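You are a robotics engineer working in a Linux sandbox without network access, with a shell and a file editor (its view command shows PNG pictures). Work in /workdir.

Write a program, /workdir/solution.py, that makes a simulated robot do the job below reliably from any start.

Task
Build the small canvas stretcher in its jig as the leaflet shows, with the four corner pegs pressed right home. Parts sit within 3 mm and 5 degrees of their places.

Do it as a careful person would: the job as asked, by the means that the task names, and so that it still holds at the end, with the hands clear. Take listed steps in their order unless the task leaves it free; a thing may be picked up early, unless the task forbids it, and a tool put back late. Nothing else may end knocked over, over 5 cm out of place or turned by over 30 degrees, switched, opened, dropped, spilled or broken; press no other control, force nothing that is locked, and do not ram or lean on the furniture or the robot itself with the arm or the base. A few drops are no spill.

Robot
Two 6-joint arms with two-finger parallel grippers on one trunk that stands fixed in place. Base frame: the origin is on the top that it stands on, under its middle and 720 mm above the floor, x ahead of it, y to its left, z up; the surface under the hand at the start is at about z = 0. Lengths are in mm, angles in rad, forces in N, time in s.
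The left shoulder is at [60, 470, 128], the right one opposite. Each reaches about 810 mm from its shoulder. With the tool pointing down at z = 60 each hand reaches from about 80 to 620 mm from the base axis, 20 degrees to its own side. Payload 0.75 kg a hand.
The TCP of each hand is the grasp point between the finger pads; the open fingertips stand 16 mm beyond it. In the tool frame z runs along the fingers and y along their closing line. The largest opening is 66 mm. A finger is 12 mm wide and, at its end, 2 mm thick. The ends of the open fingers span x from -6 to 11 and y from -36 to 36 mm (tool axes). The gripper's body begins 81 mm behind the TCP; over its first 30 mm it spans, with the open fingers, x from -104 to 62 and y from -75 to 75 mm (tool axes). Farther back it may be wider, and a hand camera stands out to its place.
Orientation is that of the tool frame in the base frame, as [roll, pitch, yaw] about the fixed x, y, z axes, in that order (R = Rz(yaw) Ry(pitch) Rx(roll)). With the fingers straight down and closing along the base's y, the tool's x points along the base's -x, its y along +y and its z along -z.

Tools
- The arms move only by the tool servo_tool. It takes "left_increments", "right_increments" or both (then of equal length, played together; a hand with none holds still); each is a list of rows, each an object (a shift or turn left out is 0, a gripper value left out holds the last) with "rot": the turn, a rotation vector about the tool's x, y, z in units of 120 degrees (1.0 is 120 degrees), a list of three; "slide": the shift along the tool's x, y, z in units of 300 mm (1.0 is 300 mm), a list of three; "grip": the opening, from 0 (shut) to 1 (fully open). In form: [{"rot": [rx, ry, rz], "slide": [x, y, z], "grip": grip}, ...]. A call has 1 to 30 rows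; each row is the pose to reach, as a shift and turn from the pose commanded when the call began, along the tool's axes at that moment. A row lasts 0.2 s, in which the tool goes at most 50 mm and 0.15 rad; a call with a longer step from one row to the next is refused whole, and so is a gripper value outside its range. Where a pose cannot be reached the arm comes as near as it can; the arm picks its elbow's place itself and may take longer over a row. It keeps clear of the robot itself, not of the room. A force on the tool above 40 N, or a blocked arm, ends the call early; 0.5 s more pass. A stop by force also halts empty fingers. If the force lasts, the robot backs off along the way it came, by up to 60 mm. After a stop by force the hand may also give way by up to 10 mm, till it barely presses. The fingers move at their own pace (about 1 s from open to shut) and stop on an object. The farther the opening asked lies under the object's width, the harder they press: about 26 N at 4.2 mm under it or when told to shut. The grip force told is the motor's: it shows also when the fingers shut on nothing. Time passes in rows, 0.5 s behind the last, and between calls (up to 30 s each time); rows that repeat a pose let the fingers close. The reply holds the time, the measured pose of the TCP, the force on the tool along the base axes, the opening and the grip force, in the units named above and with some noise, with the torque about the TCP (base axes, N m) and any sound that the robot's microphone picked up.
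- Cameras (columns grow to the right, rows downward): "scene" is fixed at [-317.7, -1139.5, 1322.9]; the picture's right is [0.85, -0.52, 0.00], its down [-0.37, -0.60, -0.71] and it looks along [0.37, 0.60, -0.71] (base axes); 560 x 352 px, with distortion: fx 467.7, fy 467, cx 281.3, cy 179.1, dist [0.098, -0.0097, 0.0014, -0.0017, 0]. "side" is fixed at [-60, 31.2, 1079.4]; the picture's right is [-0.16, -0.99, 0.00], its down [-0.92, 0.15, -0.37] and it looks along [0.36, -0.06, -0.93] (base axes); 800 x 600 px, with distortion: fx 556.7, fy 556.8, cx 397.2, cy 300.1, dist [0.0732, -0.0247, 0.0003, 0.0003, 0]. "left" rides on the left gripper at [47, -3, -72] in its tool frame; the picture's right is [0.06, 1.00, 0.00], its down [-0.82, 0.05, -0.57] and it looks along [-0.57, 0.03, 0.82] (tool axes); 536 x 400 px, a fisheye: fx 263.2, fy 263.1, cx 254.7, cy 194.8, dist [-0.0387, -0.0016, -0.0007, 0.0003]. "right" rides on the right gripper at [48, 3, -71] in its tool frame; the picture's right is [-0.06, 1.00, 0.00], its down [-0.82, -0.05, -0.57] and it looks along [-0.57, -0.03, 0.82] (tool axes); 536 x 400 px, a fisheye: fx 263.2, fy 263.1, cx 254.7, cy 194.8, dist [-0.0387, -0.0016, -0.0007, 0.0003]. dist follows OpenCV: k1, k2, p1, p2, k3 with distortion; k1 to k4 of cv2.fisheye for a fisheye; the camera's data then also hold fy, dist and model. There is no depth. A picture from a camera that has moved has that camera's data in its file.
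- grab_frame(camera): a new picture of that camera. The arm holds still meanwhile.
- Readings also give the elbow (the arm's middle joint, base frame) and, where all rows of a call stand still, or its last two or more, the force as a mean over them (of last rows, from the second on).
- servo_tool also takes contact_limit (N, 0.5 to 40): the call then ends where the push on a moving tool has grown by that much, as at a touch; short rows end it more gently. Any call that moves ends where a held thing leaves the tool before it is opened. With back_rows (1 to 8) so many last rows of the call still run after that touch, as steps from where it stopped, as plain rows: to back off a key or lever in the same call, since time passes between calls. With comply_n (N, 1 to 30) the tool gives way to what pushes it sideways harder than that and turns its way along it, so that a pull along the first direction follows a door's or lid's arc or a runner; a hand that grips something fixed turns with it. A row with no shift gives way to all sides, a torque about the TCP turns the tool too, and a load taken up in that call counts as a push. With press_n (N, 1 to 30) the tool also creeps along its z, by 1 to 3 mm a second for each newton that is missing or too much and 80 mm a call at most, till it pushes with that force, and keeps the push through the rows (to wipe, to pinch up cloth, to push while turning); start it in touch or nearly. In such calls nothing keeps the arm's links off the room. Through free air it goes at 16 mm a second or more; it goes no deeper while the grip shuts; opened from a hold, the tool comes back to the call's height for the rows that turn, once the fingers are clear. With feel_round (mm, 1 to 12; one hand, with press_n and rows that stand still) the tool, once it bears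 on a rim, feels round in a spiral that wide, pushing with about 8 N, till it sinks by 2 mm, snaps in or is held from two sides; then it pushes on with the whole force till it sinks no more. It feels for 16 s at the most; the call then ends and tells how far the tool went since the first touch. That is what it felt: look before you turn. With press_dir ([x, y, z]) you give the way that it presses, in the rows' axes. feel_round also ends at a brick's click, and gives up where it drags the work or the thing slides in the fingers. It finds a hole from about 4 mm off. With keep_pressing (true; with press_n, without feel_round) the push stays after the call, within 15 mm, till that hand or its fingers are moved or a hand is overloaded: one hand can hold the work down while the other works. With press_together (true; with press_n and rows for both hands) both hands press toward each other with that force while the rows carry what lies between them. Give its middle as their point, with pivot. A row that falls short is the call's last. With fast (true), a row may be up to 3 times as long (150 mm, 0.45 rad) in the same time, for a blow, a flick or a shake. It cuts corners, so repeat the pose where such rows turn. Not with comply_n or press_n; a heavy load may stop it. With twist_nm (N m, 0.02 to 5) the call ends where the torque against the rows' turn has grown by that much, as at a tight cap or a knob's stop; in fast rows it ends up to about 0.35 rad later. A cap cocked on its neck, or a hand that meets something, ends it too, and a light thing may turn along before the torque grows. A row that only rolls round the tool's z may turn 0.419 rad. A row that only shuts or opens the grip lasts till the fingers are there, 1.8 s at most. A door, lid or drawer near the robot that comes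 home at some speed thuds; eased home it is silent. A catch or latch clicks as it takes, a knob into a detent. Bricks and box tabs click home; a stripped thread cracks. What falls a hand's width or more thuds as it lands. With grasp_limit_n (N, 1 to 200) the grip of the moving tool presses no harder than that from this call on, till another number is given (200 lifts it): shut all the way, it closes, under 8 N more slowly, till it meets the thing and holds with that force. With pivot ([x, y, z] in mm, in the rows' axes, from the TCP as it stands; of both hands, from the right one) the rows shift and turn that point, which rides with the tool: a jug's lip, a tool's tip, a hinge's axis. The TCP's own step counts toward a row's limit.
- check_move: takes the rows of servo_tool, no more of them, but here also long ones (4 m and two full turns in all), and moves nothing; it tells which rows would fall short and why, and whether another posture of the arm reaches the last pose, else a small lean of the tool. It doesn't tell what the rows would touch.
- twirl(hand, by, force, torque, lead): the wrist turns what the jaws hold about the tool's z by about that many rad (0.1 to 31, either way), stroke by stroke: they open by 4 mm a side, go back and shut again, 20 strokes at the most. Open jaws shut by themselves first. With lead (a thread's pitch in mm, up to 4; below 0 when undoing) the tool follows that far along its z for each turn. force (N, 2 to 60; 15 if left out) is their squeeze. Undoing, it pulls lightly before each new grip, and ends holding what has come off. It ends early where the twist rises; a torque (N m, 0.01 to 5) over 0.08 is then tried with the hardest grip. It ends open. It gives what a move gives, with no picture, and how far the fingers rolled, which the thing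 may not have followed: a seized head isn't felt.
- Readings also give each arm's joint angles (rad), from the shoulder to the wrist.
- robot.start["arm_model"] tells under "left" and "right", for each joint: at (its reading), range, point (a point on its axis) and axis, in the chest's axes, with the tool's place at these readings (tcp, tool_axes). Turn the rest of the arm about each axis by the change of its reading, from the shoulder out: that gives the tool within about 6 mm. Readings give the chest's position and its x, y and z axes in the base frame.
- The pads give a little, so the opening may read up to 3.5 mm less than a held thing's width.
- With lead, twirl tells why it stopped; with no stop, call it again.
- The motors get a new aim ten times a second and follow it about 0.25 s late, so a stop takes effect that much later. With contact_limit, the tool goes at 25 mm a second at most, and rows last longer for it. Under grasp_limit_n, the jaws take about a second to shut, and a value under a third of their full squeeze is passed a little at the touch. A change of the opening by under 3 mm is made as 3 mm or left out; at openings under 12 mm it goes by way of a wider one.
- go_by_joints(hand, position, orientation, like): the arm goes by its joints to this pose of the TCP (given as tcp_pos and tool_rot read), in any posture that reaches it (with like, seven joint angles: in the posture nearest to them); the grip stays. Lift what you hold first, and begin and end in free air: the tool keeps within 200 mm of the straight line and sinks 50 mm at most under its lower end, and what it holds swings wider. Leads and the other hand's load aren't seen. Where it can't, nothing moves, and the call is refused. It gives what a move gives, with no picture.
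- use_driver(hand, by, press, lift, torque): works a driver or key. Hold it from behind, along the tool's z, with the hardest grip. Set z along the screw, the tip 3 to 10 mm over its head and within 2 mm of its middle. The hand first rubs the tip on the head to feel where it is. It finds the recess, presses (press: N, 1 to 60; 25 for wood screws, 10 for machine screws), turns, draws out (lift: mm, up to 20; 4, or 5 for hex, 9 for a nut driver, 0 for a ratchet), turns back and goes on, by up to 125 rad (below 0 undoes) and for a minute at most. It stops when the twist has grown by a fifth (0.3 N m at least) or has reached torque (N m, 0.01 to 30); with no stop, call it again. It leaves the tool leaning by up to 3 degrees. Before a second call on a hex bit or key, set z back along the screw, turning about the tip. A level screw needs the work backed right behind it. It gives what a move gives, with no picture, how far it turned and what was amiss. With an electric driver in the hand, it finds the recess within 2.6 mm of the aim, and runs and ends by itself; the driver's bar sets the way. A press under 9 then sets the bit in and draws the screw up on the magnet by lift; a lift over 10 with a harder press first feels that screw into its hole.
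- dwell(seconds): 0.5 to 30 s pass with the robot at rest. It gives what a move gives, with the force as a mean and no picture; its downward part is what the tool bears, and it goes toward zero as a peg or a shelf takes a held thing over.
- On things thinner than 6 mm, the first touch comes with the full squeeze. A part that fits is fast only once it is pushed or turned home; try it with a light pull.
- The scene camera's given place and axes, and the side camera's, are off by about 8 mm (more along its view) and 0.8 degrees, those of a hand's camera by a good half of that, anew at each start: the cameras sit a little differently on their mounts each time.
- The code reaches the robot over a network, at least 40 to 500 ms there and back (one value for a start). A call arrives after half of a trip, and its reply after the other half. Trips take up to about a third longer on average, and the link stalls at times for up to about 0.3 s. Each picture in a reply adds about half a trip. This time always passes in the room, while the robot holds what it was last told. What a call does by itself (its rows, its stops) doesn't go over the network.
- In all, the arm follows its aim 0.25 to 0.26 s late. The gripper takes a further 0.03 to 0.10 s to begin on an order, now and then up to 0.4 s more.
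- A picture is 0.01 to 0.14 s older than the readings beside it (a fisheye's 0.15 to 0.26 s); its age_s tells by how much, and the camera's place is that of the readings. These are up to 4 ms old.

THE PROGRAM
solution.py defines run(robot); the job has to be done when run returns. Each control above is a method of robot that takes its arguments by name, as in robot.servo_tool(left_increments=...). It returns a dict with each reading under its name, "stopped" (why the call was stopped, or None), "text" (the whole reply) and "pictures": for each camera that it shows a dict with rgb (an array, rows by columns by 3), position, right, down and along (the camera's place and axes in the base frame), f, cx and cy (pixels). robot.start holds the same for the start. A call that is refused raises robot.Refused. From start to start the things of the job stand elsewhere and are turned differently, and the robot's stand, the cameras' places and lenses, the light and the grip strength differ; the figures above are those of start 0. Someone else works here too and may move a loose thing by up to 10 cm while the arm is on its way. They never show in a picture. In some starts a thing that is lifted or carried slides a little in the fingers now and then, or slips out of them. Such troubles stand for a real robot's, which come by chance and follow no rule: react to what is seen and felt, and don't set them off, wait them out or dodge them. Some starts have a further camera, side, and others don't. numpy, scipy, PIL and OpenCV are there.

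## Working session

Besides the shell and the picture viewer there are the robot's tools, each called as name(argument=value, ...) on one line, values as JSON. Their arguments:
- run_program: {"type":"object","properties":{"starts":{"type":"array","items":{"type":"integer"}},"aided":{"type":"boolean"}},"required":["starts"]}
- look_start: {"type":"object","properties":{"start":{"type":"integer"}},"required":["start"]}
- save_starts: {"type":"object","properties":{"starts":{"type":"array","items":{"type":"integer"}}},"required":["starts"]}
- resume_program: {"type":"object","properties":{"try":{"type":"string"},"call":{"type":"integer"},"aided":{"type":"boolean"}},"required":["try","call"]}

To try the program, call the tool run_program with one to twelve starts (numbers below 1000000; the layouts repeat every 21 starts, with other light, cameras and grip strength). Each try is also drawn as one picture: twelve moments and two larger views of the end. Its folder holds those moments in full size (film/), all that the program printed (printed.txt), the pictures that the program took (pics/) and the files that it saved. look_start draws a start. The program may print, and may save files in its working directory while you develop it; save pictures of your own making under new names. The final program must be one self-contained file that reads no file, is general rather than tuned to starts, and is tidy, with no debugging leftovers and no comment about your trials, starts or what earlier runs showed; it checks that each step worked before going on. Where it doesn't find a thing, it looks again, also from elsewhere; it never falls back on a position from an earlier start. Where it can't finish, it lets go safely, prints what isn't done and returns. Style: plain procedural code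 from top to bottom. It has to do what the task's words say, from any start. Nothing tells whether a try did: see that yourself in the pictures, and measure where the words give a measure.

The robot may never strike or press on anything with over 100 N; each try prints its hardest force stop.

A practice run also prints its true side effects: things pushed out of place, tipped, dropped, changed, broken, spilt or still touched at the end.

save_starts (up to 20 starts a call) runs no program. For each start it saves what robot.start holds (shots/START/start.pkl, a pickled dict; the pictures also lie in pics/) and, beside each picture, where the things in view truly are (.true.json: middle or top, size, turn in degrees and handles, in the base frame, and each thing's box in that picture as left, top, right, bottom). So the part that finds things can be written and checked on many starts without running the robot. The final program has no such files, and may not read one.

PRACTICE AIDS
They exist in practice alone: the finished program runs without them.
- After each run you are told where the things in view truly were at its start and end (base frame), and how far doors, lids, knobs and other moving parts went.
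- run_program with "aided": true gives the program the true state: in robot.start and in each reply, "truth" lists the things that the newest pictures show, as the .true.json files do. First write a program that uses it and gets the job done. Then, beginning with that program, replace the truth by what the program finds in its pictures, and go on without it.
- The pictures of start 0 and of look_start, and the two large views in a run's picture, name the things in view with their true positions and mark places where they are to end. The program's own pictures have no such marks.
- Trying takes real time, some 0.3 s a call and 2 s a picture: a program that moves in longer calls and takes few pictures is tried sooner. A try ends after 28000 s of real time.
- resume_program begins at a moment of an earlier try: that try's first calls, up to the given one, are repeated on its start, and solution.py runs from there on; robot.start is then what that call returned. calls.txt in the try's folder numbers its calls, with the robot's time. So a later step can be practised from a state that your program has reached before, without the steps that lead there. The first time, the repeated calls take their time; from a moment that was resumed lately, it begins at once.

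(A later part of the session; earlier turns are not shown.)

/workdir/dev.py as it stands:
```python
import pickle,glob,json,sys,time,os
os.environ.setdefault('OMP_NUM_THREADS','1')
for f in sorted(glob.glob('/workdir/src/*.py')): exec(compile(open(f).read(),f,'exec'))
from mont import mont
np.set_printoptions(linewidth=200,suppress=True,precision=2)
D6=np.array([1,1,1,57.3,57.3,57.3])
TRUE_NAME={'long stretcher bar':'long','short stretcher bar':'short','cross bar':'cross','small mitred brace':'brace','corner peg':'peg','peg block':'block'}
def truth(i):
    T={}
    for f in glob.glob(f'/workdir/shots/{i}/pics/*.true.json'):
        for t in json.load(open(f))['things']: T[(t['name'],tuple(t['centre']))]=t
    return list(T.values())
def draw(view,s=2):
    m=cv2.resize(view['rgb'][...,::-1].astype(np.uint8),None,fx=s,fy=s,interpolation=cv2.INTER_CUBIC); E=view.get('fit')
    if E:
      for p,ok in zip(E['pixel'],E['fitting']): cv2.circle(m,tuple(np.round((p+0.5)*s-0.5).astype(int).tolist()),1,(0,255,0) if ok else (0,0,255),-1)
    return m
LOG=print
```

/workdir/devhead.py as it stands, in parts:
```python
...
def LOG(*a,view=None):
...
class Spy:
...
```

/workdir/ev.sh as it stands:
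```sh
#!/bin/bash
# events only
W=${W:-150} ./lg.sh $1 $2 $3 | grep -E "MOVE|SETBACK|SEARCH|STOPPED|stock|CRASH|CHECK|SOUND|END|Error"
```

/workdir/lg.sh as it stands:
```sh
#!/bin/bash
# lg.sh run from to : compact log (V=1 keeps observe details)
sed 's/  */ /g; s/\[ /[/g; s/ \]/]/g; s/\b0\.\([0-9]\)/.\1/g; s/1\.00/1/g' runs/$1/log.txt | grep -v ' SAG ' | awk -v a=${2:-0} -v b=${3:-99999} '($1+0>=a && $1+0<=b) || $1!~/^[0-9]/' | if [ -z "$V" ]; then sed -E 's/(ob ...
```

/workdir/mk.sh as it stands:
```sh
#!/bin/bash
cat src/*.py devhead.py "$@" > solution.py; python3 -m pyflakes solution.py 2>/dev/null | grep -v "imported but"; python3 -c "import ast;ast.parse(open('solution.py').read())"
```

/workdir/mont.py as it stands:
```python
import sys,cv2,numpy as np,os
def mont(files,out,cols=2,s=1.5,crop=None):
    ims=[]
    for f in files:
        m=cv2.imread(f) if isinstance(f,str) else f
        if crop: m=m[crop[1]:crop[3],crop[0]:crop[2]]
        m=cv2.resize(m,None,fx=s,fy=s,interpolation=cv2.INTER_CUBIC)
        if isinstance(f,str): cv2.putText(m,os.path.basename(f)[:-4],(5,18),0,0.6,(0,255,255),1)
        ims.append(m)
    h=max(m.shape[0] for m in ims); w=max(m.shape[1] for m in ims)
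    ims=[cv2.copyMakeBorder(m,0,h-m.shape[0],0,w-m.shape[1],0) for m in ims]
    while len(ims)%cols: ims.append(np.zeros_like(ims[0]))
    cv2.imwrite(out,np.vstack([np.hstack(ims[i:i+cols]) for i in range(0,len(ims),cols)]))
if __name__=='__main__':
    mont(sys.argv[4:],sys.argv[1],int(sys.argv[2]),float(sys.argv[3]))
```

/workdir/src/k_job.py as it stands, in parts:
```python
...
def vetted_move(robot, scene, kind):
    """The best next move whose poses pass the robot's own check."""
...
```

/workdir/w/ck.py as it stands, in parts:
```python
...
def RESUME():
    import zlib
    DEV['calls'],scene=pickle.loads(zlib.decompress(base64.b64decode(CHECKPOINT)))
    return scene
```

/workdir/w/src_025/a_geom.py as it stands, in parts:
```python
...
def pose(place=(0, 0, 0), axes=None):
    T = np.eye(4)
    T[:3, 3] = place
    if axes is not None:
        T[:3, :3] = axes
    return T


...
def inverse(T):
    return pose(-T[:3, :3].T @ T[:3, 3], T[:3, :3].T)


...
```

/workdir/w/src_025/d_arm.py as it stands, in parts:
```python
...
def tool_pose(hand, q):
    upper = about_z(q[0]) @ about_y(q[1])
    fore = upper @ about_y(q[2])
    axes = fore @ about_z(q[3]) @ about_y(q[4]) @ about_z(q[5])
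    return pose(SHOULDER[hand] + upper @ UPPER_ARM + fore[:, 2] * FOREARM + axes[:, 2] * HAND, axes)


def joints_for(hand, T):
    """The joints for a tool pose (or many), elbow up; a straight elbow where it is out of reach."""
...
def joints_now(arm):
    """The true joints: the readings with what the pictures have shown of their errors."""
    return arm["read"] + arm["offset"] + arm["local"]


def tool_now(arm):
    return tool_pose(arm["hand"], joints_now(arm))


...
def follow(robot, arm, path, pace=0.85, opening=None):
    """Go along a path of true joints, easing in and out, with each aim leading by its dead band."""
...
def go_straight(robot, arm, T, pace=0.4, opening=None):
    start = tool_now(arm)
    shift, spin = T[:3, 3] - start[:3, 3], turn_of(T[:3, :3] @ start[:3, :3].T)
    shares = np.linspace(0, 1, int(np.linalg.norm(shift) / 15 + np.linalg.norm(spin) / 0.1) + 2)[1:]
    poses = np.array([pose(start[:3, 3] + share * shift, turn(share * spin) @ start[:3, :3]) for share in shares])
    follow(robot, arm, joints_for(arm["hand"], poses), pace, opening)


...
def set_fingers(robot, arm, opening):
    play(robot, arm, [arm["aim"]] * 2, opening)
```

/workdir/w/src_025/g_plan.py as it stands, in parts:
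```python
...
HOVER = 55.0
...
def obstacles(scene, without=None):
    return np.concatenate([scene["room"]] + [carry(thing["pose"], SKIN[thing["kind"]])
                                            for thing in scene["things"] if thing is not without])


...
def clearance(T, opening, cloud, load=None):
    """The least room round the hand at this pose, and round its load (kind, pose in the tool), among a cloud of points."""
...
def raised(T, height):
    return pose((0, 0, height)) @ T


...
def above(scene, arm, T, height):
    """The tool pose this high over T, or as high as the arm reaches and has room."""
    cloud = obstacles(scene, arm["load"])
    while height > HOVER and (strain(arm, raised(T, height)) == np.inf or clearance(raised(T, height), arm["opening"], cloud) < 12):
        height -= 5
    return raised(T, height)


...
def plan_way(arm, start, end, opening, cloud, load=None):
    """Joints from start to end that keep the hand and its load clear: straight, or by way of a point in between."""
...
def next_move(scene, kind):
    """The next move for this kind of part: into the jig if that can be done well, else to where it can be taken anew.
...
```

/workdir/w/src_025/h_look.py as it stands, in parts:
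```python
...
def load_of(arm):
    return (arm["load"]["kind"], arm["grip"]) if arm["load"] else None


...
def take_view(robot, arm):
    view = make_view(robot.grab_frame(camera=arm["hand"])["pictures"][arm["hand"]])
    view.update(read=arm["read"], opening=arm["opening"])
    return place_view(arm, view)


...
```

```bash
cd /workdir; cat embed.py; python3 embed.py runs/026_start28/s419.pkl > w/ck.py; cat > w/x.py <<'E'
def run(robot):
    robot=Spy(robot); scene=RESUME()
    try:
        move=vetted_move(robot,scene,'peg'); arm=move['arm']; T=raised(move['pick'],HOVER)
        LOG('target',T[:3,3],T[:3,2])
        path=next(plan_way(arm,joints_now(arm),joints_for(arm['hand'],T),66,obstacles(scene),None))
        set_fingers(robot,arm,66)
        far=[k for k,q in enumerate(path) if np.linalg.norm(tool_pose(arm['hand'],q)[:3,3]-T[:3,3])>150]
        follow(robot,arm,path[:far[-1]+1])
        rest=np.concatenate([np.linspace(a,b,4)[1:] for a,b in zip(path[far[-1]:],path[far[-1]+1:])])
        for q in rest:
            follow(robot,arm,[q],0.3); t=tool_now(arm)
            LOG('at',t[:3,3],t[:3,3]-tool_pose(arm['hand'],q)[:3,3],(joints_now(arm)-q)*1000,arm['force'],DEV['last']['left_wrist_torque'],clearance(t,66,scene['room']))
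            if np.linalg.norm(arm['force'])>16: break
        LOG('pic',view=take_view(robot,arm))
        for c in ('side','scene'):
            cv2.imwrite(c+'.png',robot.grab_frame(camera=c)['pictures'][c]['rgb'][...,::-1])
        go_straight(robot,arm,pose((-60,40,40))@tool_now(arm))
    except Exception: LOG('CRASH',traceback.format_exc())
E
./mk.sh w/ck.py w/x.py
```

```text
import sys,base64,zlib
print("CHECKPOINT=%r"%base64.b64encode(zlib.compress(open(sys.argv[1],'rb').read())).decode())
print("def RESUME():\n    import zlib\n    DEV['calls'],scene=pickle.loads(zlib.decompress(base64.b64decode(CHECKPOINT)))\n    return scene")
```

resume_program(try="026_start28", call=419)

```text
start 28: the program ran to its end; ended at 838 s after 33 calls; force stops 0; side effects: none; picture: runs/027_start28/film.png
truly, at the start (base frame, mm): long stretcher bar middle [285.0, 218.0, 17.0], turned 1.0 degrees; short stretcher bar middle [303.0, 473.0, 17.0], turned 3.0 degrees; long stretcher bar middle [305.0, 278.0, 17.0], turned 2.0 degrees; short stretcher bar middle [348.0, -208.0, 17.0], turned 4.0 degrees; cross bar middle [432.0, 357.0, 9.0], turned -168.0 degrees; small mitred brace middle [66.0, -160.0, 6.0], turned -115.0 degrees; small mitred brace middle [253.0, -376.0, 6.0], turned 97.0 degrees; small mitred brace middle [315.0, -363.0, 6.0], turned -90.0 degrees; small mitred brace middle [364.0, -334.0, 6.0], turned 94.0 degrees; corner peg middle [471.0, -280.0, 5.0], turned -11.0 degrees; corner peg middle [587.0, -271.0, 5.0], turned 86.0 degrees; corner peg middle [404.0, -342.0, 5.0], turned 170.0 degrees; corner peg middle [531.0, -420.0, 5.0], turned 141.0 degrees; leaflet middle [597.0, -26.0, 133.0], turned -91.0 degrees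; peg block middle [433.0, -335.0, 9.0], turned -90.0 degrees
truly, at the end (base frame, mm): long stretcher bar middle [433.0, 0.0, 29.0], turned -90.0 degrees; short stretcher bar middle [328.0, 135.0, 29.0], turned 0.0 degrees; long stretcher bar middle [223.0, 0.0, 29.0], turned -90.0 degrees; short stretcher bar middle [328.0, -135.0, 29.0], turned 0.0 degrees; cross bar middle [329.0, -1.0, 21.0], turned 0.0 degrees; small mitred brace middle [66.0, -160.0, 6.0], turned -115.0 degrees; small mitred brace middle [253.0, -376.0, 6.0], turned 97.0 degrees; small mitred brace middle [315.0, -363.0, 6.0], turned -90.0 degrees; small mitred brace middle [364.0, -334.0, 6.0], turned 94.0 degrees; corner peg middle [471.0, -280.0, 5.0], turned -11.0 degrees; corner peg middle [260.0, 1.0, 35.0], turned -99.0 degrees; corner peg middle [404.0, -342.0, 5.0], turned 170.0 degrees; corner peg middle [433.0, 135.0, 30.0], turned -98.0 degrees; leaflet middle [604.0, 133.0, 133.0], turned -90.0 degrees; peg block middle [433.0, -335.0, 9.0], turned -90.0 degrees; green paint pot middle [323.0, 541.0, 28.0], turned -90.0 degrees
```

```bash
cd /workdir; V=1 W=200 ./lg.sh 027_start28 | tail -32; python3 mont.py w/m.png 2 1.0 runs/027_start28/side.png runs/026_start28/pics/000_side.png runs/027_start28/scene.png runs/027_start28/pics/$(ls runs/027_start28/pics | grep left.png | tail -1)
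```

```text
423 788 target [588.34 234.65 72.5] [.35 -.41 -.84]
426 795 at [512.07 333.36 157.64] [-.09 -.32 1.49] [-1.84 -2.25 -1.96 3.43 1.78 .22] [.4 .2 .1] [.02, -.03, .05] 48.60
427 797 at [513.35 332.83 155.43] [-.41 .85 .52] [.58 -2.61 1.6 2.91 .46 1.67] [-.1 .2 -.2] [.04, .0, -.02] 46.51
428 799 at [515.02 330.49 153.8] [-.32 .21 .13] [1.39 -1.22 1.7 -3.09 -.02 4.7] [1.4 .1 -.3] [-.02, .04, .02] 43.98
429 801 at [515.73 329.3 153.22] [-1.19 .72 .79] [-.65 -2.1 -1.35 5.88 7.88 -2.7] [-2.7 1.3 -1.2] [-.02, -.09, -.03] 43.40
430 802 at [517.7 327.45 151.5] [-.78 .56 .32] [.34 -2.57 2.18 1.63 1.37 -.47] [-.2 .9 .4] [-.04, .02, -.01] 41.19
431 804 at [520.5 325.41 152.09] [.46 .23 2.16] [.17 -2.44 -3.36 1.76 2.03 -7.9] [1.3 -.8 .9] [.05, .05, -.02] 37.50
432 806 at [521.48 324.28 149.88] [-.11 .81 1.22] [1.25 -2.43 -.66 1.39 2.27 -.6] [-.5 -.5 .5] [-.02, -.01, .02] 36.37
433 808 at [522.17 323.27 147.98] [-.95 1.5 .58] [2.1 -2.8 1.05 2.45 5.22 3.85] [-2.6 1.1 -1.1] [-.02, -.04, -.01] 35.26
434 810 at [524.05 321.34 146.96] [-.6 1.27 .84] [2.31 -1.7 -1.21 1.15 6.46 4.75] [-3. 1.4 -1.3] [.08, -.05, -.03] 32.91
435 811 at [524.54 319.63 145.15] [-1.63 1.26 .32] [2.24 -1.56 -.55 .79 10.92 3.18] [-5. .6 -1.2] [-.01, -.06, -.04] 31.67
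436 813 at [527.41 317.56 144.13] [-.26 .9 .59] [2.87 -1.33 .11 -2.98 3.03 3.03] [-1.3 1.1 -.9] [-.04, -.07, -.04] 32.52
437 815 at [529.72 315.54 144.14] [.56 .58 1.89] [-.13 -2.05 -3.51 5.05 2.03 -4.47] [2.2 -.2 .7] [.02, .0, -.02] 30.43
438 817 at [531.1 313.99 143.52] [.45 .74 2.57] [1.4 -4.6 -.91 .78 -.26 -3.33] [-1.3 -.9 1.] [.08, .0, .01] 28.85
439 819 at [531.99 312.67 142.52] [-.13 1.13 2.88] [1.59 -6.69 .86 1.92 .65 -.68] [-.7 .6 .9] [.01, .08, -.07] 27.89
440 820 at [534.58 310.84 142.2] [.99 1. 3.88] [1.84 -4.77 -5.05 2.38 2.98 .21] [-1.2 .6 .5] [.03, -.01, -.04] 25.38
441 822 at [534.67 310.03 141.4] [-.37 1.9 4.4] [2.88 -8.68 -1.76 3.48 6.6 -2.63] [-1.8 .5 .4] [-.03, -.04, -.03] 24.55
442 824 at [536.45 307.98 139.98] [-.03 1.55 4.31] [2.98 -9.33 .75 .38 1.3 4.22] [-1.3 .6 .5] [-.01, -.07, -.04] 23.33
443 826 at [538.04 306.86 139.48] [.12 2.14 5.13] [4.38 -9.3 -2.39 .75 5.96 2.36] [-3.6 1.6 2.7] [.01, -.18, .09] 21.23
444 828 at [538.34 306.05 139.68] [-1. 3.04 6.67] [4.76 -14.69 -.14 4.21 9.44 -.89] [-8. 2.9 5.7] [.04, -.17, .07] 20.87
445 830 at [538.63 304.96 139.77] [-2.11 3.64 8.11] [5.84 -17.36 -2.01 4.97 18.81 -2.34] [-11.1 3.7 7.4] [.04, -.23, .12] 21.86
446 832 at [540.59 297.38 139.04] [-1.55 -2.23 8.74] [-3.94 -16.79 -1.17 -2.16 5.35 -2.77] [-5.8 .6 2.9] [.01, -.03, .04] 19.87
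447 833 at [540.89 296.67 138.83] [-2.65 -1.24 9.89] [-2.91 -21.54 1.57 -.19 8.55 -3.12] [-11.3 3.6 7.1] [-.02, -.37, .17] 19.09
448 835 at [541.98 294.66 138.82] [-2.94 -1.54 11.25] [-3.25 -22.15 -2.43 .19 15.15 -3.69] [-15. 4.2 8.3] [-.02, -.44, .12] 19.04
449 835 pic #1
```

View /workdir/w/m.png

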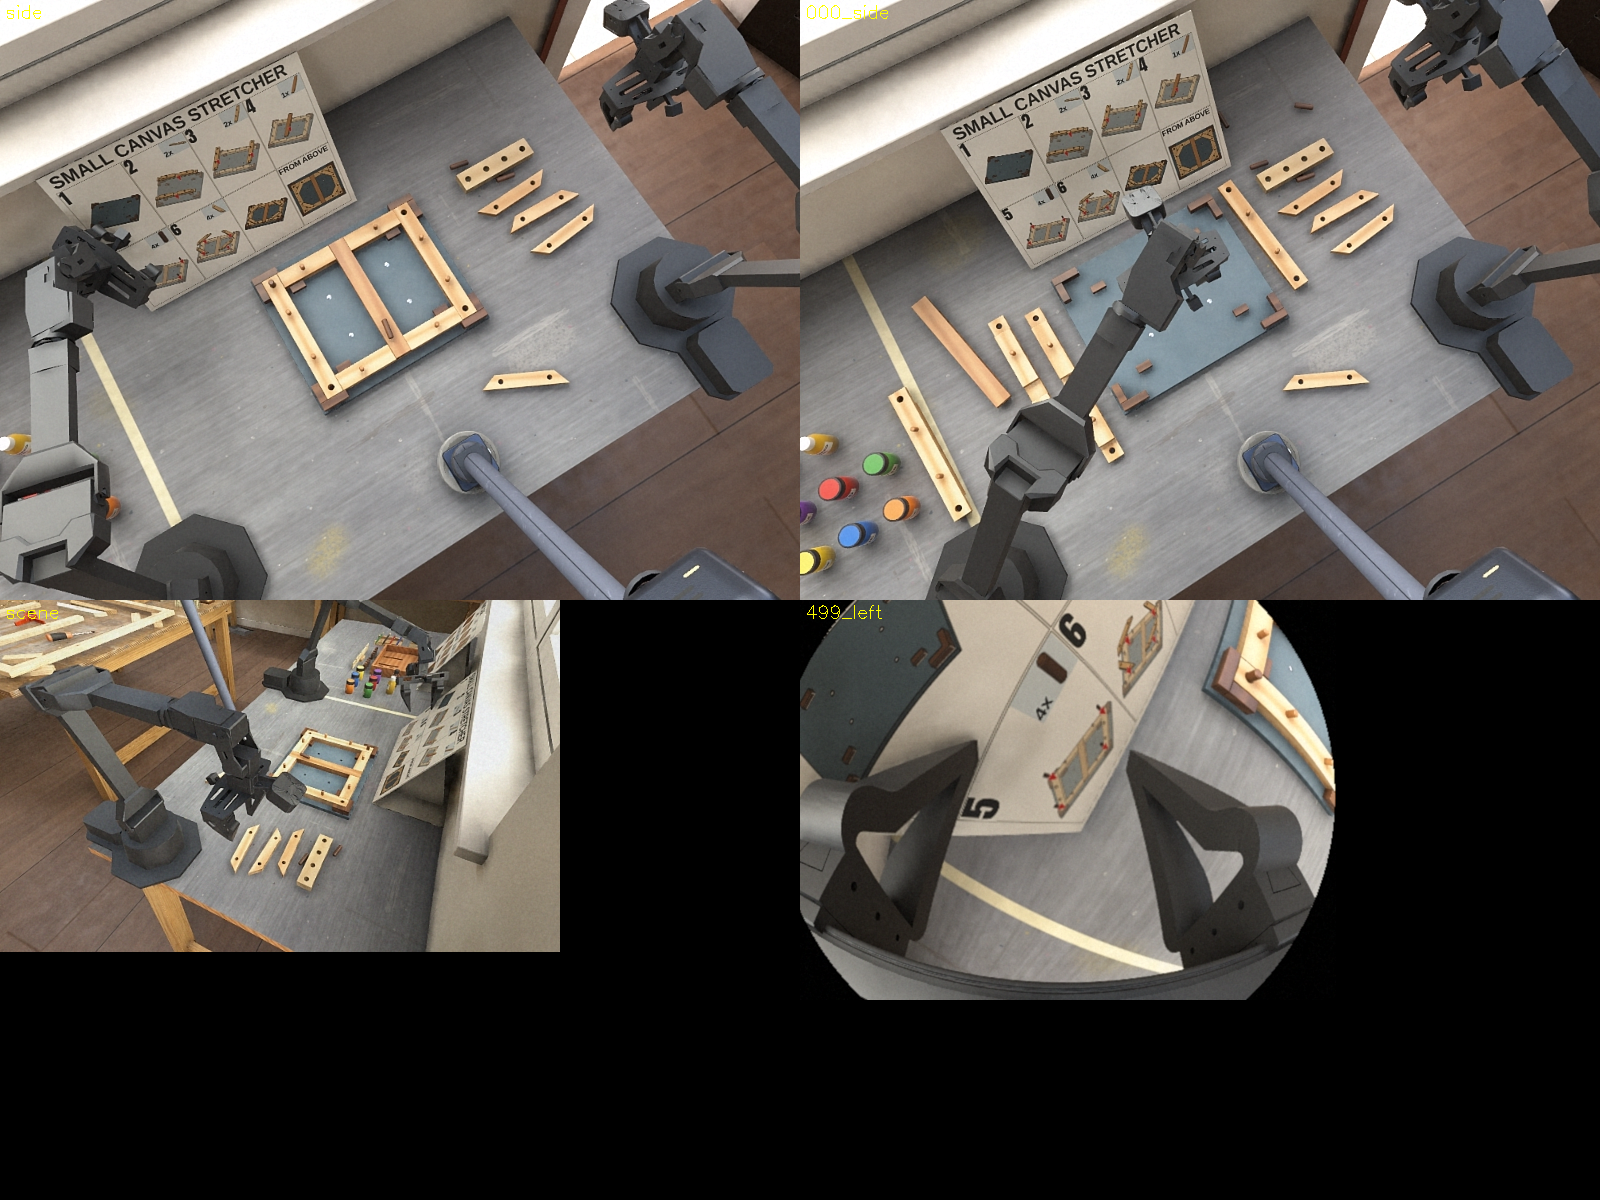

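```bash
cd /workdir; python3 mont.py w/m.png 3 0.5 runs/026_start28/v0{49,50,57,62,63,64}.jpg; sed -n 335,362p runs/026_start28/calls.txt | tr '\n' ';'; grep -E "^(33[5-9]|34[0-9]|35[0-9]|36[01]) " runs/026_start28/log.txt | grep SAG | cut -c1-200
```

```text
335 624.7 s grab_frame;336 634.3 s check_move;337 638.0 s servo_tool;338 638.1 s check_move;339 638.2 s check_move;340 638.4 s check_move;341 641.8 s servo_tool;342 644.8 s servo_tool;343 644.9 s grab_frame;344 647.2 s servo_tool;345 650.3 s servo_tool;346 653.3 s servo_tool;347 655.5 s servo_tool;348 656.9 s servo_tool;349 658.3 s servo_tool;350 660.7 s servo_tool;351 662.7 s servo_tool;352 662.8 s grab_frame;353 673.0 s servo_tool;354 673.8 s go_by_joints;355 676.6 s servo_tool;356 677.5 s go_by_joints;357 680.4 s check_move;358 687.3 s check_move;359 693.9 s servo_tool;360 695.5 s servo_tool;361 695.6 s grab_frame;362 698.5 s servo_tool;342 645 SAG right [0.33 0.42 1.62 0.19 0.55 0.08] [-1.42 19.53 10.32 -5.15  1.14  9.6 ] 1.83
345 650 SAG right [0.36 0.47 1.65 0.09 0.45 0.26] [ 2.6  19.22 11.27  4.28  7.96 -2.54] 2.90
346 653 SAG right [0.36 0.47 1.65 0.09 0.45 0.26] [ 2.1  21.69  8.65 -2.43  3.97  1.65] 0.78
```

View /workdir/w/m.png

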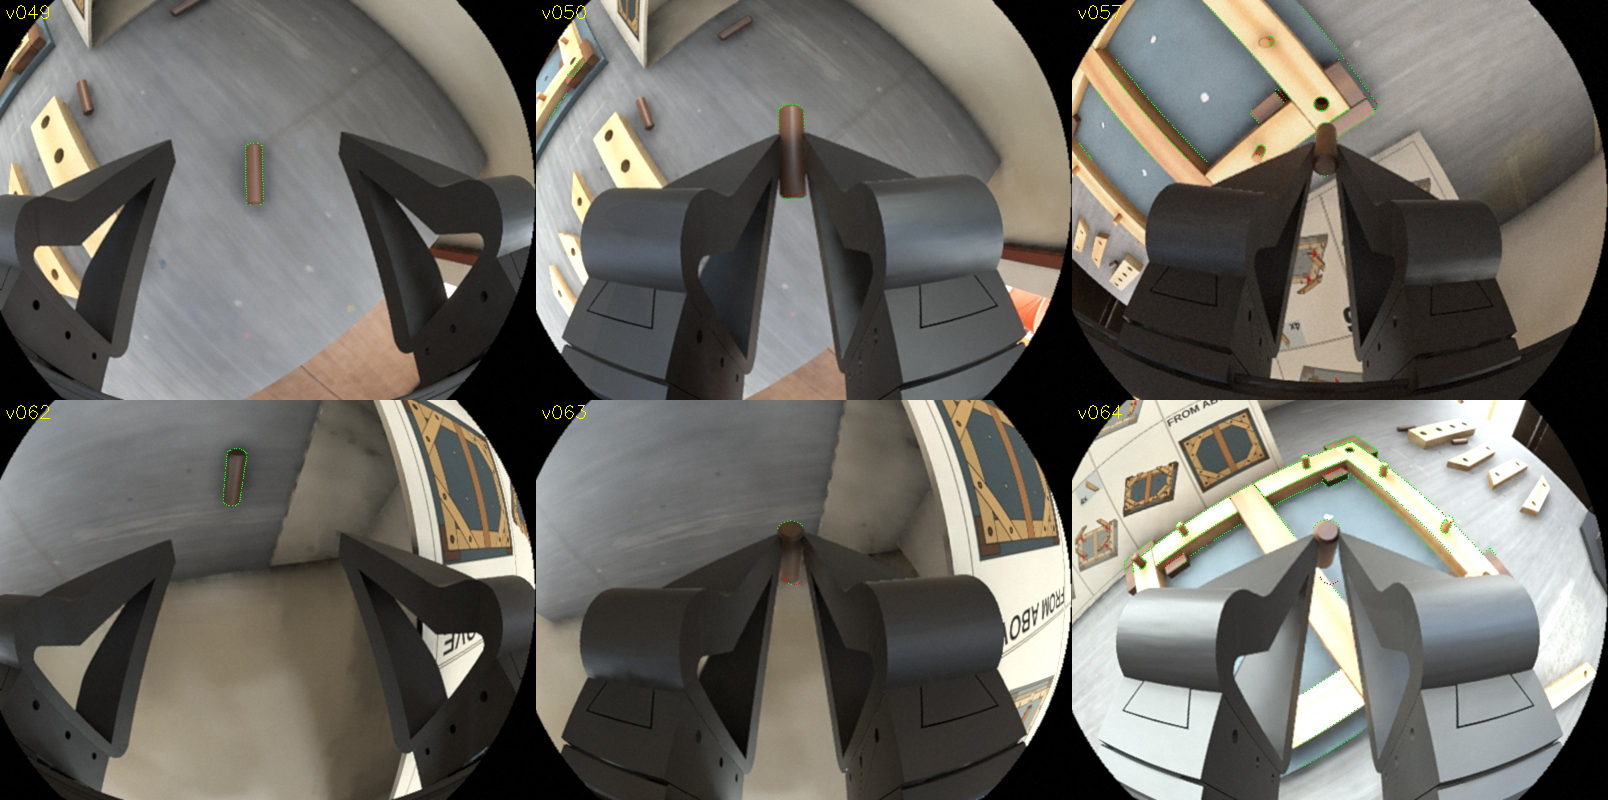

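```bash
cd /workdir; cat > q1.py <<'E'
from dev import *
for n in (352,356):
    _,sc=pickle.load(open('runs/026_start28/s%d.pkl'%n,'rb'))
    a=sc['arms'][1]; T=tool_now(a); cl=obstacles(sc,a['load'])
    print(n,T[:3,3],T[:3,2],T[:3,0],'q',joints_now(a),'clear',clearance(T,a['opening'],cl),clearance(T,a['opening'],cl,load_of(a)))
    print([ (h,round(clearance(raised(T,h),a['opening'],cl,load_of(a)),1)) for h in range(-90,80,15)])
m=next_move(sc,'peg'); goal=m['goal']; E=above(sc,a,goal@inverse(a['grip']),70); print(E[:3,3],clearance(E,9,cl,load_of(a)))
for path in itertools.islice(plan_way(a,joints_now(a),joints_for('right',E),a['opening'],cl,load_of(a)),1):
    for q in path: t=tool_pose('right',q); print(t[:3,3],round(clearance(t,9,cl,load_of(a)),1),round(clearance(t,9,cl),1))
E
python3 q1.py
```

```text
352 [ 575.65 -270.33   74.07] [ 0.5   0.22 -0.84] [-0.86  0.04 -0.5 ] q [0.36 0.42 1.62 0.07 0.53 0.28] clear 13.34266749078995 13.34266749078995
[(-90, np.float64(-37.5)), (-75, np.float64(-22.5)), (-60, np.float64(-7.5)), (-45, np.float64(7.5)), (-30, np.float64(12.9)), (-15, np.float64(13.8)), (0, np.float64(13.3)), (15, np.float64(5.8)), (30, np.float64(-1.7)), (45, np.float64(-3.1)), (60, np.float64(-2.8)), (75, np.float64(0.8))]
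356 [ 574.27 -270.63  127.5 ] [ 0.49  0.22 -0.84] [-0.87  0.04 -0.49] q [0.36 0.35 1.54 0.06 0.69 0.3 ] clear -0.6658133770096129 -0.6658133770096129
[(-90, np.float64(13.3)), (-75, np.float64(14.3)), (-60, np.float64(15.5)), (-45, np.float64(9.2)), (-30, np.float64(1.8)), (-15, np.float64(-4.1)), (0, np.float64(-0.7)), (15, np.float64(-4.5)), (30, np.float64(-2.4)), (45, np.float64(-0.3)), (60, np.float64(-4.1)), (75, np.float64(3.3))]
[254.11   8.46 134.  ] 40.61475775795843
[ 572.76 -260.03  127.81] 1.2 1.2
[ 571.02 -249.47  128.13] 0.7 0.7
[ 569.06 -238.93  128.45] -1.5 -1.5
[ 566.87 -228.43  128.77] -1.2 0.9
[ 564.46 -217.96  129.1 ] -0.3 0.8
[ 561.83 -207.54  129.44] -0.5 1.8
[ 558.97 -197.17  129.79] -0.7 3.8
[ 555.9  -186.85  130.14] -0.8 5.8
[ 552.61 -176.58  130.51] -0.8 6.2
[ 549.1  -166.38  130.89] -1.1 10.1
[ 545.37 -156.24  131.27] 0.6 13.8
[ 540.71 -150.72  128.69] -1.3 13.3
[ 536.02 -145.36  126.2 ] 2.7 16.7
[ 531.3  -140.15  123.81] 2.0 21.1
[ 526.56 -135.09  121.52] 3.5 20.3
[ 521.8  -130.17  119.34] 5.3 23.4
[ 517.02 -125.39  117.25] 5.8 25.0
[ 512.24 -120.75  115.28] 10.6 27.1
[ 507.43 -116.23  113.41] 10.7 28.0
[ 502.62 -111.83  111.65] 11.0 31.9
[ 497.8  -107.55  110.01] 16.5 32.9
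[ 492.96 -103.37  108.47] 15.8 37.5
[488.12 -99.31 107.06] 17.5 38.9
[483.27 -95.34 105.75] 22.2 40.3
[478.4  -91.46 104.57] 21.6 42.4
[473.52 -87.68 103.5 ] 24.7 47.0
[468.62 -83.98 102.55] 27.6 45.8
[463.71 -80.36 101.71] 29.2 46.3
[458.78 -76.82 101.  ] 33.1 42.3
[453.83 -73.35 100.4 ] 32.6 38.5
[448.86 -69.94  99.91] 31.3 34.9
[443.86 -66.61  99.54] 25.9 32.3
[438.82 -63.33  99.29] 21.4 32.4
[433.76 -60.11  99.16] 20.6 33.9
[428.65 -56.95  99.13] 19.3 36.4
[423.51 -53.84  99.22] 18.9 39.2
[418.32 -50.79  99.42] 20.1 42.3
[413.08 -47.79  99.73] 20.6 45.4
[407.78 -44.83 100.14] 19.1 47.8
[402.43 -41.93 100.66] 21.2 49.5
[397.02 -39.07 101.28] 23.2 52.0
[391.53 -36.26 102.  ] 26.7 54.6
[385.98 -33.49 102.81] 29.0 54.9
[380.35 -30.78 103.72] 31.1 51.5
[374.64 -28.12 104.73] 33.5 46.8
[368.85 -25.5  105.82] 35.1 39.5
[362.97 -22.94 106.99] 32.8 32.8
[356.99 -20.44 108.25] 31.8 31.8
[350.92 -17.99 109.58] 32.2 32.2
[344.75 -15.59 110.98] 32.8 32.8
[338.48 -13.26 112.46] 35.2 35.2
[332.09 -11.   114.  ] 37.7 37.7
[325.6   -8.81 115.6 ] 40.6 40.6
[319.    -6.68 117.26] 43.7 43.7
[312.28  -4.63 118.98] 43.9 43.9
[305.44  -2.67 120.74] 43.7 43.7
[298.48  -0.79 122.54] 44.1 44.1
[291.4    1.01 124.38] 43.8 43.8
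[284.19   2.71 126.26] 42.7 42.7
[276.86   4.31 128.16] 41.4 41.4
[269.4    5.8  130.09] 40.4 40.4
[261.82   7.19 132.04] 38.8 38.8
[254.11   8.46 134.  ] 40.6 40.6
```

```bash
cd /workdir; W=170 ./lg.sh 026_start23 480 640 | grep -v "line up\|wiggle\|poke\|seated\|SOUND\|set down" | cut -c1-150 | head -40; for s in 29 30 33 34; do echo == $s; W=150 ./lg.sh 026_start$s | grep -B3 SETBACK | grep -v "^--"; done
```

```text
480 946 touch [.85 .27 4.76] [-.1 .8 5.]
481 950 press 26 [.16 2.16 -.83] [.6 -.1 31.8]
486 957 observe peg pe:20/.95/1 thing [-.52 -0. -.5 -.99 2.34 -0.] #96
486 957 SETBACK no way was found to take a corner peg
533 1021 peg .75 [516. -179. 18.] .24
533 1021 peg .74 [583. -210. 5.] .16
533 1021 peg .71 [617. -211. 5.] .56
533 1021 peg .69 [517. -127. 5.] .46
533 1021 peg .66 [634. -292. 5.] .81
533 1021 stock [('peg', ([516., -177., 5.]))] -> [('peg', ([634., -292., 5.]))]
535 1021 MOVE peg right [633.61 -291.64 5.] [220. -248.9 18.] False 41 50 5.88
539 1039 observe peg pe:64/.89/.68 thing [.03 .23 1.85 1.55 0. -0.] #97
543 1050 at grasp [-.11 -.37 1.87] [-.5 .2 .1]
545 1053 closed [.47 -.17 1.5] [-2. -.1 2.7] 8.00
547 1058 lifted [-3.8 -.2 -1.6] 8.00
548 1058 observe peg pe:35/.66/.61 thing [.12 .76 .29 -.25 .07 0.] #98
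551 1070 observe peg pe:33/.55/.50 thing [1.2 2.94 1.11 -.97 .27 .19] #99
551 1070 LOAD SEARCH .64 .64 [.03 .65 .2 -.17 .04 0.]
551 1070 observe peg pe:31/.65/.58 thing [1.25 2.44 .96 -.76 .23 .19] #100
554 1079 observe peg pe:34/.68/.63 thing [2.43 2.63 .93 -.63 .27 .23] #101
557 1085 observe peg pe:35/.69/.64 thing [2.48 2.52 1.13 -.56 .21 .36] #102
564 1096 observe peg pe:53/.96/.87 thing [.43 .81 -.01 -.01 0. -0.] #103
566 1096 MOVE peg right [220.61 -253.4 18.01] [219.87 -142.62 30.] True 0 0 .12
570 1105 observe peg pe:24/1/1 thing [-.06 -.21 -0. -0. .01 -0.] #104
573 1114 at grasp [-1.78 -1.46 -2.41] [-1.2 -1.4 -1.7]
574 1115 closed [-1.19 -.67 -2.11] [1. .1 .5] 8.60
576 1120 lifted [.3 -.2 .1] 8.60
577 1120 observe peg pe:13/1/1 thing [-1.01 .27 -.4 -.11 -.19 -.09] #105
580 1123 observe peg pe:16/1/1 thing [-.31 .47 .2 -.17 .02 -.1] #106
583 1129 observe peg pe:6/1/1 thing [.34 .36 .4 -.01 .11 -0.] #107
585 1132 observe peg pe:4/1/1 thing [.4 .47 .27 -.03 .11 .04] #108
585 1132 LOAD SEARCH .38 .68 [.19 1.43 .18 -7.86 1.36 0.]
585 1132 observe peg pe:18/1/1 thing [.41 .89 .43 -.12 .12 .04] #109
588 1141 observe peg pe:13/.31/.42 thing [.93 .46 -.02 .01 .16 -.01] #110
588 1141 LOAD SEARCH .45 .66 [-.15 -1.52 -.33 7.82 -1.38 -.01]
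588 1141 observe peg pe:9/1/1 thing [1.1 .75 -.08 -.09 .17 -.04] #111
591 1150 observe peg pe:3/1/1 thing [.74 .28 .27 -.02 .15 .06] #112
591 1150 LOAD SEARCH .40 .69 [.03 1.16 .24 -7.7 1.27 .01]
591 1150 observe peg pe:16/1/1 thing [.71 .43 .54 .23 0. .07] #113
594 1159 observe peg pe:14/.79/.81 thing [.85 -1.67 -.64 .39 .1 -.07] #114
== 29
222 369 observe short sh:138/.57/.71 thing [-.13 -0. .35 .2 -.24 -.04] #30
222 369 LOAD SEARCH .56 .56 [.01 -.06 .47 .16 -.26 -.03]
222 369 observe short sh:139/.56/.71 thing [-.4 .15 .28 .12 .18 -.05] #31
222 369 SETBACK the short bar is not seen in the fingers
== 30
118 203 at grasp [.63 -.87 -.98] [1.5 -1.1 -.5]
119 204 closed [-.07 -.67 -.89] [.3 -.3 .2] 29.30
120 207 STOPPED servo_tool stopped in row 9 (left hand): the held thing left the tool; the commanded pose is now the measured one
120 207 SETBACK stopped in row 9 (left hand): the held thing left the tool; the commanded pose is now the measured one
211 360 at grasp [.14 .07 -.68] [-.3 -.4 -2.]
212 362 closed [.24 -.03 -.58] [.3 -.7 -1.2] 29.30
213 363 STOPPED servo_tool stopped in row 7 (left hand): the held thing left the tool; the commanded pose is now the measured one
213 363 SETBACK stopped in row 7 (left hand): the held thing left the tool; the commanded pose is now the measured one
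348 592 observe cross cr:123/.55/.31 thing [-.08 -.26 1.35 -.12 .26 .06] #43
348 592 LOAD SEARCH .46 .46 [.13 .03 1.25 .04 .26 .15]
348 592 observe cross cr:125/.54/.20 thing [2.78 -.29 .36 -.11 -.46 -.11] #44
348 592 SETBACK the cross bar is not seen in the fingers
== 33
104 185 in? [1.12 .43 -.58 -.23 -.06 .05]
110 194 observe long lo:225/1/1 thing [-4.35 -.71 -3.4 .58 .95 -.14] #15
110 194 seated? [-3.23 -.3 -3.97 .34 .89 -.09]
110 194 SETBACK the long bar did not stay in its seat
== 34
74 128 found [('jig', ([329., 1., 0.])), ('block', ([438., -337., -0.])), ('brace', ([290., -336., -0.])), ('brace', ([378., -335., -0.])), ('brace', 
76 128 MOVE long left [325.04 221.31 0.] [223.62 -.69 12.] True 0 0 1.28
80 151 observe long lo:216/.02/.04 thing [.66 -3.74 -0. 0. -0. 5.62] #7
80 151 SETBACK a long bar is not where it was
279 564 observe cross cr:126/.41/.21 thing [-1.01 .23 2.32 .35 2.19 .3] #40
279 564 LOAD SEARCH .38 .38 [-.27 -.2 1.73 .22 1.99 .38]
279 564 observe cross cr:126/.40/.21 thing [-.51 .42 .69 .11 .25 -.07] #41
279 564 SETBACK the cross bar is not seen in the fingers
617 1347 observe brace br:117/.57/.53 thing [-1.23 -.35 .23 -.16 .67 -.26] #105
617 1347 LOAD SEARCH .56 .56 [-.92 .13 -.24 -.05 .41 -.3]
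617 1347 observe brace br:114/.55/.51 thing [-.18 -.42 .6 -.08 .2 .03] #106
617 1347 SETBACK the brace is not seen in the fingers
```

```bash
cd /workdir; W=170 ./ev.sh 026_start23 0 1000 | grep -v SOUND | tail -24; V=1 W=200 ./lg.sh 026_start23 594 660 | head -24;  python3 mont.py w/m.png 3 0.5 runs/026_start29/v031.jpg runs/026_start30/v044.jpg runs/026_start33/v015.jpg runs/026_start34/v041.jpg runs/026_start34/v106.jpg runs/026_start23/v1{08,09,10,14}.jpg
```

```text
533 1021 stock [('peg', ([516., -177., 5.]))] -> [('peg', ([634., -292., 5.]))]
535 1021 MOVE peg right [633.61 -291.64 5.] [220. -248.9 18.] False 41 50 5.88
551 1070 LOAD SEARCH .64 .64 [.03 .65 .2 -.17 .04 0.]
566 1096 MOVE peg right [220.61 -253.4 18.01] [219.87 -142.62 30.] True 0 0 .12
585 1132 LOAD SEARCH .38 .68 [.19 1.43 .18 -7.86 1.36 0.]
588 1141 LOAD SEARCH .45 .66 [-.15 -1.52 -.33 7.82 -1.38 -.01]
591 1150 LOAD SEARCH .40 .69 [.03 1.16 .24 -7.7 1.27 .01]
596 1162 LOAD SEARCH .55 .55 [-.18 -.2 -.01 .03 -.03 -0.]
600 1173 LOAD SEARCH .46 .59 [.11 -.91 -.24 7.88 -1.31 -.01]
624 1228 MOVE brace right [322.09 -350.07 -.15] [400.22 -114.79 30.] True 0 0 .50
632 1246 SETBACK the part is not in the fingers
671 1296 stock [] -> [('brace', ([283., -415., -0.]))]
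673 1296 MOVE brace right [282.66 -414.63 -.02] [400.22 -114.79 30.] True 0 0 .51
707 1367 MOVE brace right [94.18 -110.54 -.02] [250.23 -112.98 30.] True 0 0 1.07
738 1426 MOVE brace right [217.91 -442.02 -0.] [252.76 97. 30.] True 30 30 2.94
783 1511 CHECK right hand would fall short: row 14 (row 14: the arm would meet the robot's body; short by 8.0 mm and .0 rad; no clear posture re
785 1511 CHECK right hand would fall short: row 14 (row 14: the arm would meet the robot's body; short by 9.0 mm and .0 rad; no clear posture re
787 1511 CHECK right hand would fall short: row 14 (row 14: the arm would meet the robot's body; short by 5.0 mm and .0 rad; no clear posture re
789 1511 CHECK right hand would fall short: row 14 (row 14: the arm would meet the robot's body; short by 3.0 mm and .0 rad; no clear posture re
791 1511 CHECK right hand would fall short: row 12, 13, 14 (row 12: the arm would meet the robot's body; short by 45.0 mm and .052 rad; no clear
793 1511 CHECK right hand would fall short: row 12, 13, 14 (row 12: the arm would meet the robot's body; short by 27.0 mm and .017 rad; no clear
796 1511 MOVE brace right [89.77 -318.59 .01] [60. 191.1 0.] False 42 42 8.03
829 1598 MOVE brace left [59.42 190.47 .01] [402.75 95.19 30.] True 0 0 .41
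869 1674 END []
594 1159 observe peg pe:14/.79/.81 ji:119/.89/.75 sh:81/1/1 sh:76/1/1 cr:62/1/1 cam [-.92 -.74 -.96 .02 -.08 -.17] thing [.85 -1.67 -.64 .39 .1 -.07] #114
594 1159 line up 5 [1.07 2.76 0. .05 -.24 .08] height 10.90 goal [.22 .05 .02]
596 1162 observe peg pe:10/.50/.56 ji:129/.91/.80 sh:79/1/1 sh:61/.98/.91 cr:65/1/1 cam [-.68 -.65 -.69 -.02 -.08 -.18] thing [.74 .72 -.1 .03 .12 -.08] #115
596 1162 LOAD SEARCH .55 .55 [-.18 -.2 -.01 .03 -.03 -0.]
596 1162 observe peg pe:11/.45/.67 ji:129/.91/.80 sh:79/1/1 sh:61/.98/.91 cr:65/1/1 cam [-.68 -.65 -.69 -.02 -.08 -.18] thing [.94 .76 -.07 .06 .19 -.08] #116
596 1162 line up 6 [-.37 -2.28 0. -.92 .05 -.05] height 10.30 goal [.12 .04 -.01]
598 1170 observe peg pe:16/.62/.67 ji:111/.92/.80 sh:81/.99/.94 sh:79/1/1 cr:63/1/1 cam [-.84 -.73 -.89 .03 -.09 -.2] thing [.95 -1.61 -.57 .34 .2 -.09] #117
598 1170 line up 7 [1.39 3.1 0. .01 -.19 -.01] height 11.61 goal [.21 .04 .02]
600 1173 observe peg pe:9/.44/.55 ji:121/.91/.80 sh:83/.95/.82 sh:70/1/1 cr:63/1/1 cam [-.89 -.63 -.74 .04 -.1 -.15] thing [.87 -.8 -.46 .01 .15 -.04] #118
600 1173 LOAD SEARCH .46 .59 [.11 -.91 -.24 7.88 -1.31 -.01]
600 1173 observe peg pe:7/1/1 ji:125/.91/.81 sh:84/.96/.88 sh:70/1/1 cr:63/1/1 cam [-.89 -.73 -.69 .02 -.1 -.15] thing [1.28 .89 -.14 0. .2 -.07] #119
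600 1173 line up 8 [-.21 .32 0. 6.07 -3.77 .02] height 11.27 goal [.16 .04 0.]
603 1182 observe peg pe:5/1/1 ji:148/.96/.96 sh:90/.99/.94 sh:54/1/1 cr:70/1/1 cam [-.31 -.89 -.04 .01 -.07 -.05] thing [.5 .5 .41 -.11 .14 -0.] #120
603 1182 line up 9 [-.12 -.09 0. .01 .11 -.04] height 8.99 goal [.07 .34 .01]
604 1185 poke [.57 .19 8.45 -.37 .17 .02] [-.7 -1.2 1.4]
605 1191 wiggle 0 [.2 1.18 1.99 -.18 -0. .01] [-.2 .1 2.1]
606 1196 wiggle 0 [.22 1.05 -1.39 -.26 .1 -.04] [-1.9 -1.3 1.9]
606 1196 in? [0. 0. -5. 0. 0. 0.]
612 1204 observe peg pe:14/1/1 ji:287/.93/.95 sh:194/.99/.97 sh:54/1/1 lo:134/.97/.91 lo:126/.94/.86 cr:232/.97/.88 cam [-.23 -1.33 -.22 -.04 .17 .02] thing [-.02 -.27 -.19 -1.34 .06 -0.] #121
612 1204 seated? [-.02 -.27 -5.19 -1.34 .06 -0.]
616 1216 touch [.11 .79 4.95] [-1.6 -2.8 6.7]
617 1220 SOUND heard: snap
617 1220 press 26 [-.45 .35 -1.07] [.8 2.5 29.2]
622 1228 observe peg pe:17/1/1 ji:275/.93/.95 sh:201/.98/.93 sh:53/.96/.90 lo:180/.98/.96 lo:126/.94/.86 cr:237/.98/.92 cam [-.7 -1.07 -.13 -.09 .17 .06] thing [.05 -.31 -.31 -1.54 -.46 -0.] #122
```

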